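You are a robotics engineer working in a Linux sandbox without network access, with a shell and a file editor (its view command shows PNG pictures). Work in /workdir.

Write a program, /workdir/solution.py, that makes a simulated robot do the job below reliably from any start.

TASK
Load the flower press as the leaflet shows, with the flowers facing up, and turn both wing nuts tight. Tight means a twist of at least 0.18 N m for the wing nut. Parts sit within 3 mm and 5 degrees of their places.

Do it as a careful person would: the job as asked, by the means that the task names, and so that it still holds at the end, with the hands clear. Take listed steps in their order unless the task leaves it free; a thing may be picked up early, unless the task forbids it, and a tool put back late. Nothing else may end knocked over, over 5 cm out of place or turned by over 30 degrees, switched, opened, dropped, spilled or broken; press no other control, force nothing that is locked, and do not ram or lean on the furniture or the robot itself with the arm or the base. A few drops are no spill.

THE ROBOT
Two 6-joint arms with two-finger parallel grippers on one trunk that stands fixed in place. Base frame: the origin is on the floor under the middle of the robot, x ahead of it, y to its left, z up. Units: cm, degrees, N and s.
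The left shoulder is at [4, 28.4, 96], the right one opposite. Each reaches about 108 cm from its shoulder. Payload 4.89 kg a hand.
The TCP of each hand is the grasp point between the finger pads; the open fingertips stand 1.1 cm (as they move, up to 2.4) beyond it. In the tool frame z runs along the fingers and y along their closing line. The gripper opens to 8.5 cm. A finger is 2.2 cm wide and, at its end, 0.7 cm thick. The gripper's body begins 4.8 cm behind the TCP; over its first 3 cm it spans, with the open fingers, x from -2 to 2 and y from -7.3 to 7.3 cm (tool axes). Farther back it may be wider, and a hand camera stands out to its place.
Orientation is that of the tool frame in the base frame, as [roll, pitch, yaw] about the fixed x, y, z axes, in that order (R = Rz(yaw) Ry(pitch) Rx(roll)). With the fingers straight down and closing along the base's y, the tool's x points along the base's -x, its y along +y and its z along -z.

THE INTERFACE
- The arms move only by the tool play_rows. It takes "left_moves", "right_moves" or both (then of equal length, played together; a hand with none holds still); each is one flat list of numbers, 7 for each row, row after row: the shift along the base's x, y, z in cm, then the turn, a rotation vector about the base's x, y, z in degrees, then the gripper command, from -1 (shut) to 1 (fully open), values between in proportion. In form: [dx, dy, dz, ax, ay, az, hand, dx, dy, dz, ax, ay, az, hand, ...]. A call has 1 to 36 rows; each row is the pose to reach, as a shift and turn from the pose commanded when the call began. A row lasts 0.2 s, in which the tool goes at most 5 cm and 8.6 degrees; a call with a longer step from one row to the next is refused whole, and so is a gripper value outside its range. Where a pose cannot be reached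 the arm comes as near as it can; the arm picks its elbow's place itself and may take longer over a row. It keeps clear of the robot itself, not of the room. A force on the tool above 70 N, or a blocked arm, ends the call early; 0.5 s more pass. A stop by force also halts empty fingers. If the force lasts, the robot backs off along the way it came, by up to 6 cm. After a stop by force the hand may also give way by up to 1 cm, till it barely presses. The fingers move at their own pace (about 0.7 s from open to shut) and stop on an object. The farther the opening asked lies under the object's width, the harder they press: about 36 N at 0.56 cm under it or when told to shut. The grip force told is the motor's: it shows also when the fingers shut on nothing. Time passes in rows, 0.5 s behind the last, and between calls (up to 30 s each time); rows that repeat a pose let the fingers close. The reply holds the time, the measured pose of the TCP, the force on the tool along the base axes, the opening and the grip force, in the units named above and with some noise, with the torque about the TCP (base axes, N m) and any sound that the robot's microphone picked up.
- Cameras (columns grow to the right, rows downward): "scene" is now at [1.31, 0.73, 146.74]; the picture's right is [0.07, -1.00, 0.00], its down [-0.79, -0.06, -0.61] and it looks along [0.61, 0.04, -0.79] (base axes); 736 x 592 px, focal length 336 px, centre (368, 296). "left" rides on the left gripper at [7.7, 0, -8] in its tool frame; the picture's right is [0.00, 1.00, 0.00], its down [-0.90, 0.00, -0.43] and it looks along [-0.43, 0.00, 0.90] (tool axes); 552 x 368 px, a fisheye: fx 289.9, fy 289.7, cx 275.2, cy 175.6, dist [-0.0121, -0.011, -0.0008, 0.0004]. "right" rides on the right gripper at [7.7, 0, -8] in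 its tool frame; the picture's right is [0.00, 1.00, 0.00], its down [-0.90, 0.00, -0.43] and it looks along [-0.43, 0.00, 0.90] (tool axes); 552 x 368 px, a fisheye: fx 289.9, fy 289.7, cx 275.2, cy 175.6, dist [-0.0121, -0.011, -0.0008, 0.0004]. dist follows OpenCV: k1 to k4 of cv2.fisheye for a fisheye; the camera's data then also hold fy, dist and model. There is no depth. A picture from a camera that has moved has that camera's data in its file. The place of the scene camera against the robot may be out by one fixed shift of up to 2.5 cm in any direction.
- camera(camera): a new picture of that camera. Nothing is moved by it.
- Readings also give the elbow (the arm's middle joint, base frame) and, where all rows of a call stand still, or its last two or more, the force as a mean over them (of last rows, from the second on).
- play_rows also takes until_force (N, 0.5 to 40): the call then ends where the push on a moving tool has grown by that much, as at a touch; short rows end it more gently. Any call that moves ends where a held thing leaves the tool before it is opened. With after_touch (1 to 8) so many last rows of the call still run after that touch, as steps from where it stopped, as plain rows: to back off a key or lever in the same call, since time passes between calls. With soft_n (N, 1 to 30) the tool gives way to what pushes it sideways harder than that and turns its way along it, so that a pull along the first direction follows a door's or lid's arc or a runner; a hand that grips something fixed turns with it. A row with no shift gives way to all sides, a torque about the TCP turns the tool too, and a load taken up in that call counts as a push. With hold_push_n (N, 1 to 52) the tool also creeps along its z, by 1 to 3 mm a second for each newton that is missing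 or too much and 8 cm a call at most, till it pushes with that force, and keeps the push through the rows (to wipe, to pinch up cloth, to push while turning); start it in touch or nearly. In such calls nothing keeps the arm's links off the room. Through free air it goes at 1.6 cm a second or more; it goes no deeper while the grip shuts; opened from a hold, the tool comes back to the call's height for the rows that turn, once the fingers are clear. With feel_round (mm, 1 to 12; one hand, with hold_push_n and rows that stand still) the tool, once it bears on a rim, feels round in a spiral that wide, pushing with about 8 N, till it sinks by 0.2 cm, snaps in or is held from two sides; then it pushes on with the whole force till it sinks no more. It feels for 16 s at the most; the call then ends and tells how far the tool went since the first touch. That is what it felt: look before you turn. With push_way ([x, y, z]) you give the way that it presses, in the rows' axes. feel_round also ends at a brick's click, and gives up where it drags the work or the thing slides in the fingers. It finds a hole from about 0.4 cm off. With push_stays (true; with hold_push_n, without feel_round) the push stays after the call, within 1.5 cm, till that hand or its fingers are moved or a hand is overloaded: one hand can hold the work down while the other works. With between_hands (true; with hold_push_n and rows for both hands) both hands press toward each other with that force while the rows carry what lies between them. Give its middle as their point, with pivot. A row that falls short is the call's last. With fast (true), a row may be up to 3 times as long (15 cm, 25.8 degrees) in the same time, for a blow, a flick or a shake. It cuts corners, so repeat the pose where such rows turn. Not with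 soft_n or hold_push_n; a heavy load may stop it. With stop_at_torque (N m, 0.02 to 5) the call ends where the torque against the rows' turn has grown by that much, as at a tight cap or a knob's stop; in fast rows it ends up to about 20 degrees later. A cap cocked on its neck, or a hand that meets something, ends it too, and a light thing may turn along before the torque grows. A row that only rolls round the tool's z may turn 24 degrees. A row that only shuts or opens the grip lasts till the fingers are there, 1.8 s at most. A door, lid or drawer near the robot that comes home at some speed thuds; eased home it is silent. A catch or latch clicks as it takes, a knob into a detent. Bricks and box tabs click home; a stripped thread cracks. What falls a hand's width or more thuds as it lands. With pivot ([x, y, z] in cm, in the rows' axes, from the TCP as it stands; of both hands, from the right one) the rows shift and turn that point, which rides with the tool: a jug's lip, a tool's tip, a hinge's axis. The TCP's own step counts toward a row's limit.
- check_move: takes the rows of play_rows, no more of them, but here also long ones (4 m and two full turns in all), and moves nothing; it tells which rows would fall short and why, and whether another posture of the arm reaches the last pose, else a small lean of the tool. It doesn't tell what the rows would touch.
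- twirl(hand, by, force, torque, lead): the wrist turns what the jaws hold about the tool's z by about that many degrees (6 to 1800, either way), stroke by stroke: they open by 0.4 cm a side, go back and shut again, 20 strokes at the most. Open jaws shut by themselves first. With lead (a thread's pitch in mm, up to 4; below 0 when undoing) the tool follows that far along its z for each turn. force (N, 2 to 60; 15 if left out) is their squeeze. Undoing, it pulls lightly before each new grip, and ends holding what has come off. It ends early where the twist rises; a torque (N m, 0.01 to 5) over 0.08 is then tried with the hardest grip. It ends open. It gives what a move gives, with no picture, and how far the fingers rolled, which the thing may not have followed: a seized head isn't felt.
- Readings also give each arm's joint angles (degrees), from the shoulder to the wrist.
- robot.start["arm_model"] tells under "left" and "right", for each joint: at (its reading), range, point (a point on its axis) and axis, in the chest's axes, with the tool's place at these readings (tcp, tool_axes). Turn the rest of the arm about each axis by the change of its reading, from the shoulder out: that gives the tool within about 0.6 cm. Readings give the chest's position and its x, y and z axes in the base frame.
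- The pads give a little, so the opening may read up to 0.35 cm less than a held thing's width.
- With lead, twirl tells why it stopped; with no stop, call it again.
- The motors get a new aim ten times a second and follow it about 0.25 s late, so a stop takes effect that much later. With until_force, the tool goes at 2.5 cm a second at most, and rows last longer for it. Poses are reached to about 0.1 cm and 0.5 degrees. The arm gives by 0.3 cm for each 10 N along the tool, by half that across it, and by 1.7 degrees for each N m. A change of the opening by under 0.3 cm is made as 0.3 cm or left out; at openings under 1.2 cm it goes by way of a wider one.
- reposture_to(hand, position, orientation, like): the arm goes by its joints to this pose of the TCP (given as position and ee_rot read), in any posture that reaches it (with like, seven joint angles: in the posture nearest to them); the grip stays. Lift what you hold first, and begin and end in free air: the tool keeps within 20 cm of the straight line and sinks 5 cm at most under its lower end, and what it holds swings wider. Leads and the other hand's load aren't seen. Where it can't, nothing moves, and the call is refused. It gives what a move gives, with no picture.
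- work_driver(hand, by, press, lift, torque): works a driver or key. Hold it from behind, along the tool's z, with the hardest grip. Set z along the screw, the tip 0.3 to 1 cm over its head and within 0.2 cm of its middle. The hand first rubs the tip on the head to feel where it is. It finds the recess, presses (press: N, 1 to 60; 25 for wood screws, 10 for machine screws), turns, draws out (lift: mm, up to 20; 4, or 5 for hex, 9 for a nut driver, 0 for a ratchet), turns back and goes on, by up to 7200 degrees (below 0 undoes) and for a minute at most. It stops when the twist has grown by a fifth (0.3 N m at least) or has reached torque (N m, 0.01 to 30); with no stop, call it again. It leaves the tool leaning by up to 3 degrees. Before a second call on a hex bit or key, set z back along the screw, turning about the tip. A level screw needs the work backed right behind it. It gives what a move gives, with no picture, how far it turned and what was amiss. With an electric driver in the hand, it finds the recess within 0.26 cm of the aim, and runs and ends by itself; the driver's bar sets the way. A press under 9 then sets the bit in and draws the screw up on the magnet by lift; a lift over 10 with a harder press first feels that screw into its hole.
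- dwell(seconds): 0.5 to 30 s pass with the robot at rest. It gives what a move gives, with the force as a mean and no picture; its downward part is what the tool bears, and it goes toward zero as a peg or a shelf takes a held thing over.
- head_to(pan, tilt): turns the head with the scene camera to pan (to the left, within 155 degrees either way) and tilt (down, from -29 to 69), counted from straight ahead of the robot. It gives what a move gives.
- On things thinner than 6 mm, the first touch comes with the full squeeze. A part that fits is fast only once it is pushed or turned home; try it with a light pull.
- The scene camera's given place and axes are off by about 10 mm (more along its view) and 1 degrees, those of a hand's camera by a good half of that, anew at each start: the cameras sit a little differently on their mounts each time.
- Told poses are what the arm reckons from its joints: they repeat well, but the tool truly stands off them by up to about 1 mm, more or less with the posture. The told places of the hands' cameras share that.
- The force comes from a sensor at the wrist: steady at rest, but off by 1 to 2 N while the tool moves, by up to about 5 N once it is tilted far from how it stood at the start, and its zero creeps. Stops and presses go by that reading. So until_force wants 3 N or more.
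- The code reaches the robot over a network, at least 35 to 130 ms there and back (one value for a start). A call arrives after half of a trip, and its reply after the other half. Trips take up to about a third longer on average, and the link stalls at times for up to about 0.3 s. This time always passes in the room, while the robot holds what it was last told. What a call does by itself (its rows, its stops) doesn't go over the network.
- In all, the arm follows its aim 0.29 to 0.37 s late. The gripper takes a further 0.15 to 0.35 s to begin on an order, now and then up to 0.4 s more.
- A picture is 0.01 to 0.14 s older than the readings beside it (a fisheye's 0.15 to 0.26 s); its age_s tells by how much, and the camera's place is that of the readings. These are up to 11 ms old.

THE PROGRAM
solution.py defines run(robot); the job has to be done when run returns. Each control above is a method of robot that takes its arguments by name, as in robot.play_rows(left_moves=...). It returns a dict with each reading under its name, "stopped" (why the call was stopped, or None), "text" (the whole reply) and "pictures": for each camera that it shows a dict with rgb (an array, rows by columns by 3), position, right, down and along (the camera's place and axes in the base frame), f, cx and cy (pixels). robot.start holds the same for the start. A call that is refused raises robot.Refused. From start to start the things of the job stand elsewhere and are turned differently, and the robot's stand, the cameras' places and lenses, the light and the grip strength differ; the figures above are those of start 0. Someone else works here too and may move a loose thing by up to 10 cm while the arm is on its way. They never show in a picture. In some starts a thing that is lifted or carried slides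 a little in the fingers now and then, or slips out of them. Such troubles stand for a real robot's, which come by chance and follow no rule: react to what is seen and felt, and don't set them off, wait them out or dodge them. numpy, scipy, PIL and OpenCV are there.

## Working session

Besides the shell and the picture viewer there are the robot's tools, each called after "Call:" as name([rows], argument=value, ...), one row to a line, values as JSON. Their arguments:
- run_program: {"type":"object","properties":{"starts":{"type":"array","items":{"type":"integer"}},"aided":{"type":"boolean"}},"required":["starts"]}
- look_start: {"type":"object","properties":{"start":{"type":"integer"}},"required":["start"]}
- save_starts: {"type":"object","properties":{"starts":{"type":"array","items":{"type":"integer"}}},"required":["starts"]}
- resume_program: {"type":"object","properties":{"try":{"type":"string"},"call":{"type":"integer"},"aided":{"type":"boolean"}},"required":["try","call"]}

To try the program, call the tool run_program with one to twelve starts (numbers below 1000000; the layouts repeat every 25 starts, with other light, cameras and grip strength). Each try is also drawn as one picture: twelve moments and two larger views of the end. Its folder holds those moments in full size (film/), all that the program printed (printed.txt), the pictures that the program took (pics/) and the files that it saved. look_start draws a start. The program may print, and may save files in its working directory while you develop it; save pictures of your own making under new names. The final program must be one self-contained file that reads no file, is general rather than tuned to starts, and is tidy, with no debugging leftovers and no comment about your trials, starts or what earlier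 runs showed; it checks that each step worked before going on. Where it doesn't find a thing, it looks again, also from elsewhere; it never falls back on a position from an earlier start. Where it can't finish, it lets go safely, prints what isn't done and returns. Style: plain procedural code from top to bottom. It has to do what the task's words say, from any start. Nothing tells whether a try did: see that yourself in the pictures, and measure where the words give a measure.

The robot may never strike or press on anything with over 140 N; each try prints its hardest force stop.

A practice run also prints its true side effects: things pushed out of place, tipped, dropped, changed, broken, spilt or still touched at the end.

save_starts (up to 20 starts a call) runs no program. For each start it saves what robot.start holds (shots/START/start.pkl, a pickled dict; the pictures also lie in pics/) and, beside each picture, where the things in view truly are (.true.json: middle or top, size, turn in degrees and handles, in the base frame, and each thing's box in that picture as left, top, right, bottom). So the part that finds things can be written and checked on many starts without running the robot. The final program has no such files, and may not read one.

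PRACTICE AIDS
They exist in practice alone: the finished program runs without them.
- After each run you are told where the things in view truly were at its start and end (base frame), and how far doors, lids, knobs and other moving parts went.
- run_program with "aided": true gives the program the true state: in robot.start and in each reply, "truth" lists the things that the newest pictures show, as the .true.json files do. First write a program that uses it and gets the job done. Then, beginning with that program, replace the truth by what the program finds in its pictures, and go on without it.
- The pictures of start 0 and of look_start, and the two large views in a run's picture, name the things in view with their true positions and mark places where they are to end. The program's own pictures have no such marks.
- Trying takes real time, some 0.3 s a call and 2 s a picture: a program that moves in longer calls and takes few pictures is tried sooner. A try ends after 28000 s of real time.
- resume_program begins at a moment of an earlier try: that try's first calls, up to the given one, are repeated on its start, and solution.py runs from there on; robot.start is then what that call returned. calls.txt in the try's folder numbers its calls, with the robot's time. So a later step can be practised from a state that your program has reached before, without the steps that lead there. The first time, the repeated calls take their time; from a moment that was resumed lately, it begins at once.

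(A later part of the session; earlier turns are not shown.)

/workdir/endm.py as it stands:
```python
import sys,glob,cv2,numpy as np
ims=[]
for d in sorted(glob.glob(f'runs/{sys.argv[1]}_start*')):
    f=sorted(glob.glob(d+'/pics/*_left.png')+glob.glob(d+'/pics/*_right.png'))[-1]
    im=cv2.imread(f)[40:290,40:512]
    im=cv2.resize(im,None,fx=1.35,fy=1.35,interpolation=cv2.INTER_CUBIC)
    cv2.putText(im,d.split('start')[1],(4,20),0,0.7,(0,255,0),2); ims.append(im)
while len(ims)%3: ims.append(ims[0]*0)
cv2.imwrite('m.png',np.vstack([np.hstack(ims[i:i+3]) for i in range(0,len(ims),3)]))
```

```bash
cd /workdir && python endm.py 048 && python upm.py 048 && cmp solution.py runs/048_start546/solution.py && cmp solution.py runs/047_start423/solution.py && echo "same file as tried"; for d in runs/047_* runs/048_*; do echo "$d drops $(grep -c 'left the tool' $d/printed.txt) misses $(grep -c 'did not get hold' $d/printed.txt) other $(grep 'Trying\|Stopped' $d/printed.txt | grep -vc 'left the tool\|did not get hold') twists $(grep 'nut 1' $d/printed.txt | tail -1 | grep -o '0\.[0-9]*') $(grep 'nut 2' $d/printed.txt | tail -1 | grep -o '0\.[0-9]*')"; done
```

```text
same file as tried
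runs/047_start423 drops 0 misses 0 other 0 twists 0.35 0.39
runs/047_start424 drops 0 misses 0 other 0 twists 0.36 0.35
runs/047_start426 drops 0 misses 0 other 0 twists 0.36 0.36
runs/047_start428 drops 2 misses 0 other 0 twists 0.35 0.37
runs/047_start430 drops 0 misses 0 other 0 twists 0.39 0.37
runs/047_start432 drops 0 misses 0 other 0 twists 0.35 0.39
runs/047_start434 drops 0 misses 0 other 0 twists 0.35 0.38
runs/047_start436 drops 0 misses 0 other 0 twists 0.35 0.35
runs/047_start438 drops 0 misses 0 other 0 twists 0.39 0.38
runs/047_start440 drops 0 misses 0 other 0 twists 0.37 0.35
runs/047_start442 drops 0 misses 0 other 0 twists 0.35 0.40
runs/047_start444 drops 0 misses 0 other 0 twists 0.38 0.37
runs/048_start525 drops 1 misses 0 other 0 twists 0.35 0.39
runs/048_start527 drops 0 misses 0 other 0 twists 0.36 0.39
runs/048_start529 drops 0 misses 0 other 0 twists 0.36 0.35
runs/048_start531 drops 4 misses 0 other 0 twists 0.37 0.39
runs/048_start533 drops 0 misses 0 other 0 twists 0.38 0.41
runs/048_start535 drops 0 misses 1 other 0 twists 0.37 0.42
runs/048_start537 drops 0 misses 2 other 0 twists 0.36 0.36
runs/048_start539 drops 1 misses 0 other 0 twists 0.40 0.44
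runs/048_start541 drops 0 misses 0 other 0 twists 0.36 0.41
runs/048_start543 drops 1 misses 1 other 0 twists 0.37 0.39
runs/048_start545 drops 0 misses 0 other 0 twists 0.37 0.38
runs/048_start546 drops 2 misses 0 other 0 twists 0.40 0.39
```

View /workdir/m.png

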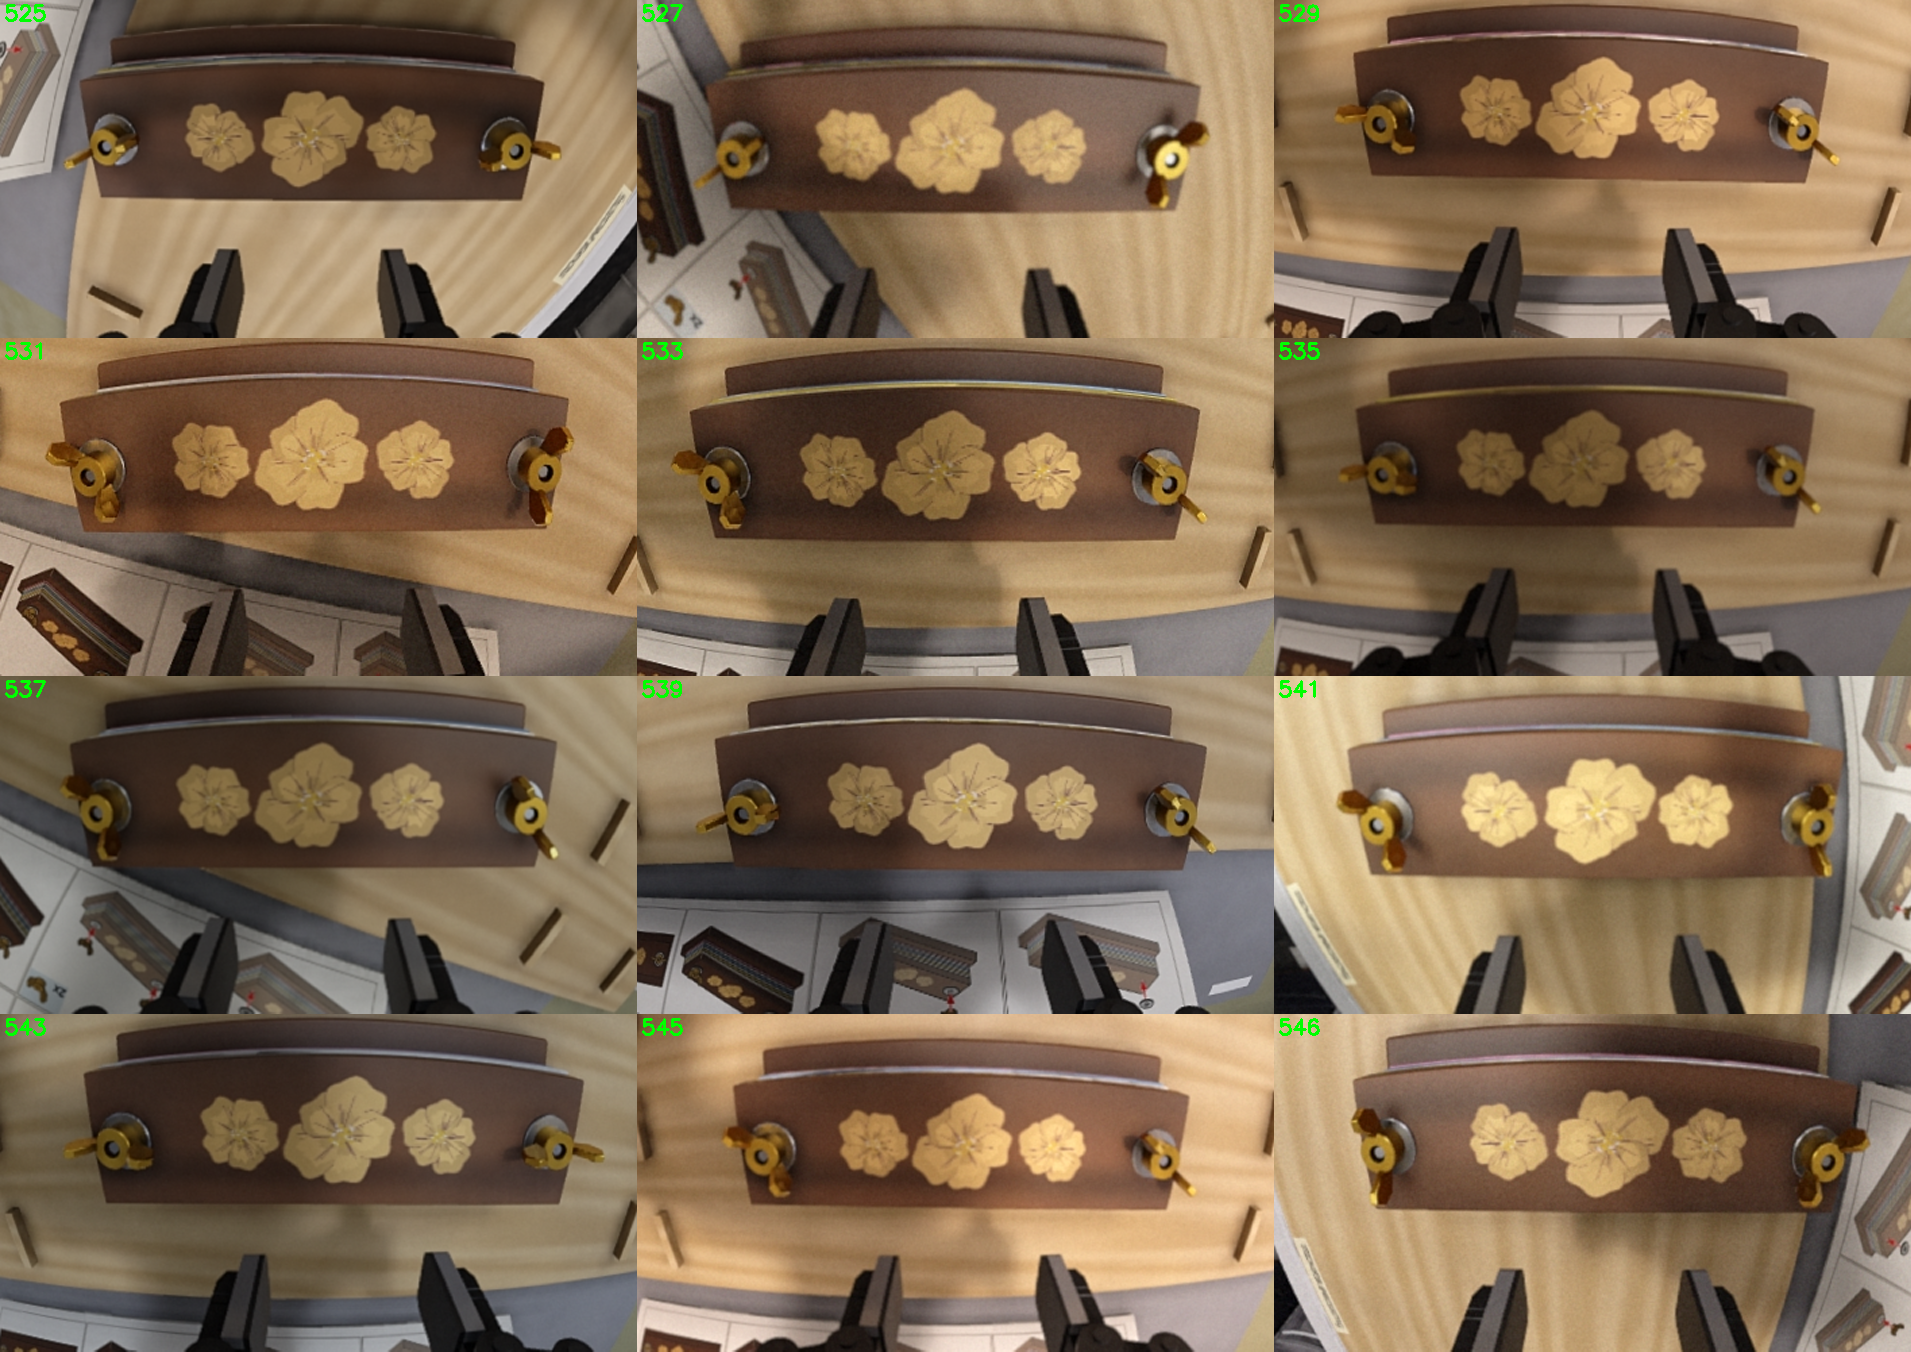

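View /workdir/m2.png

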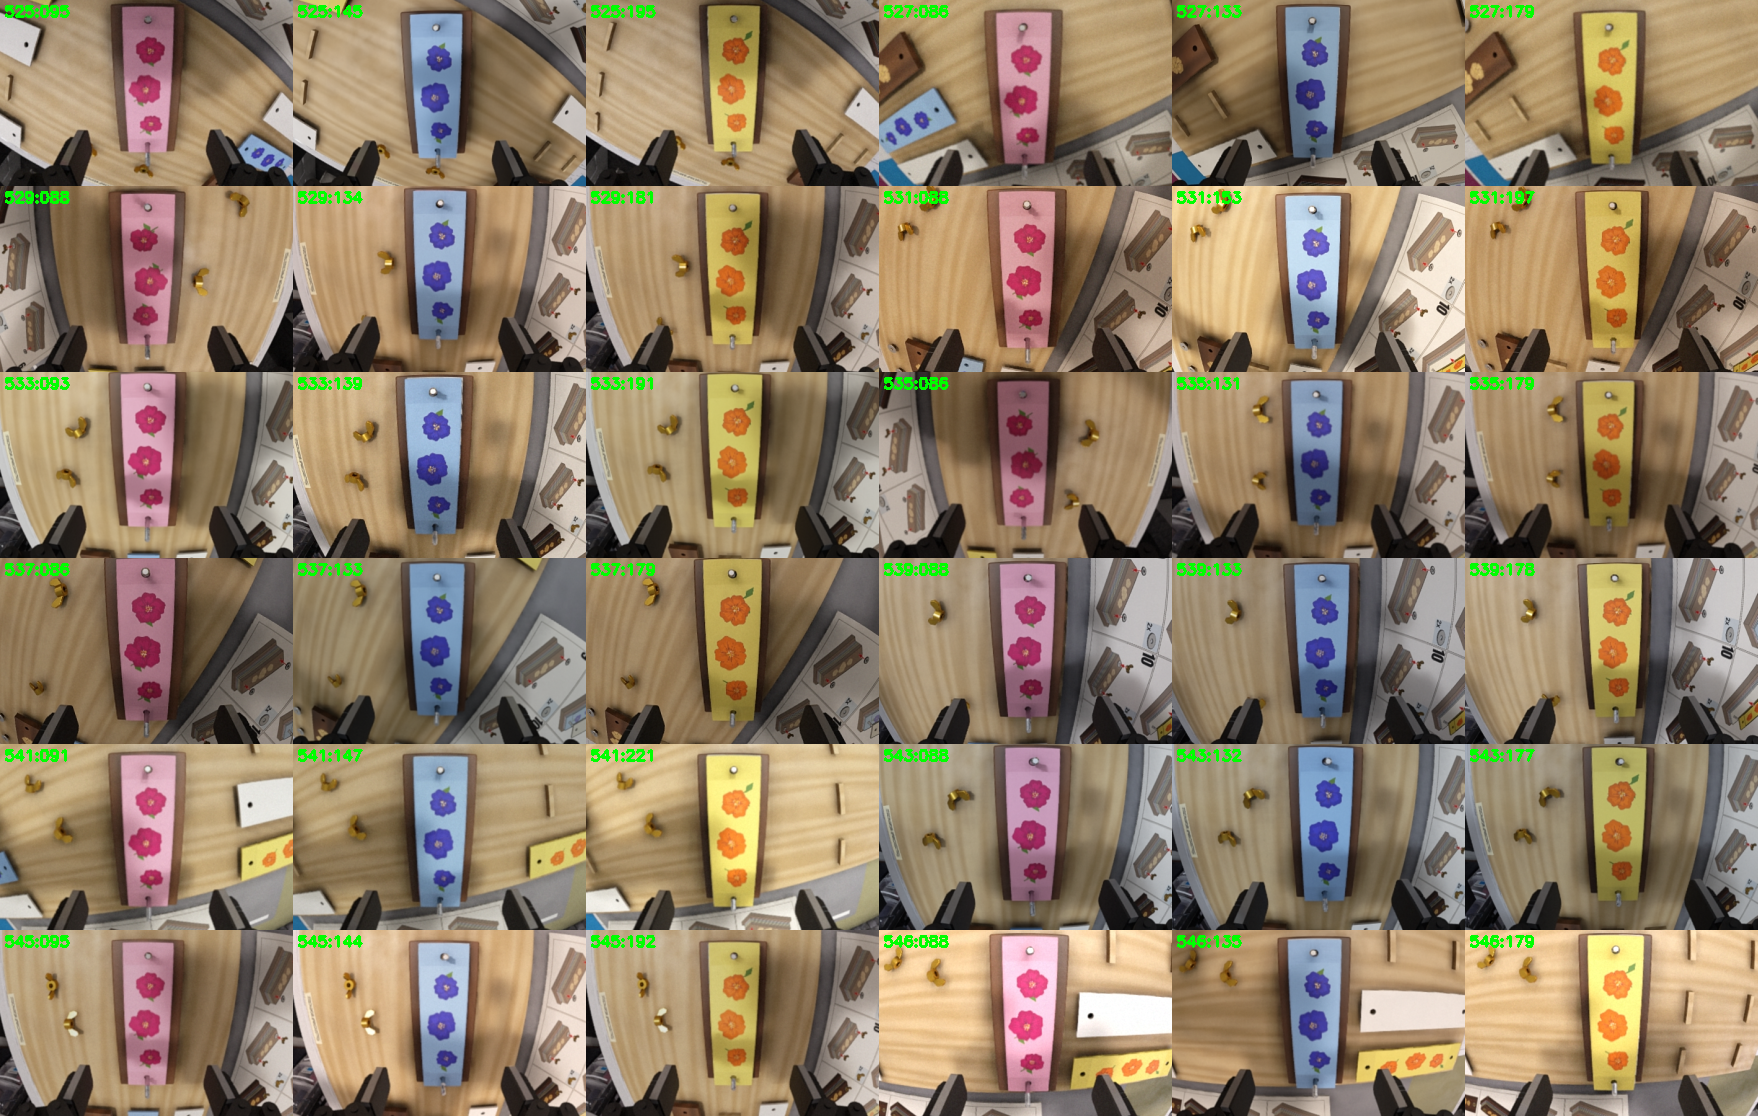

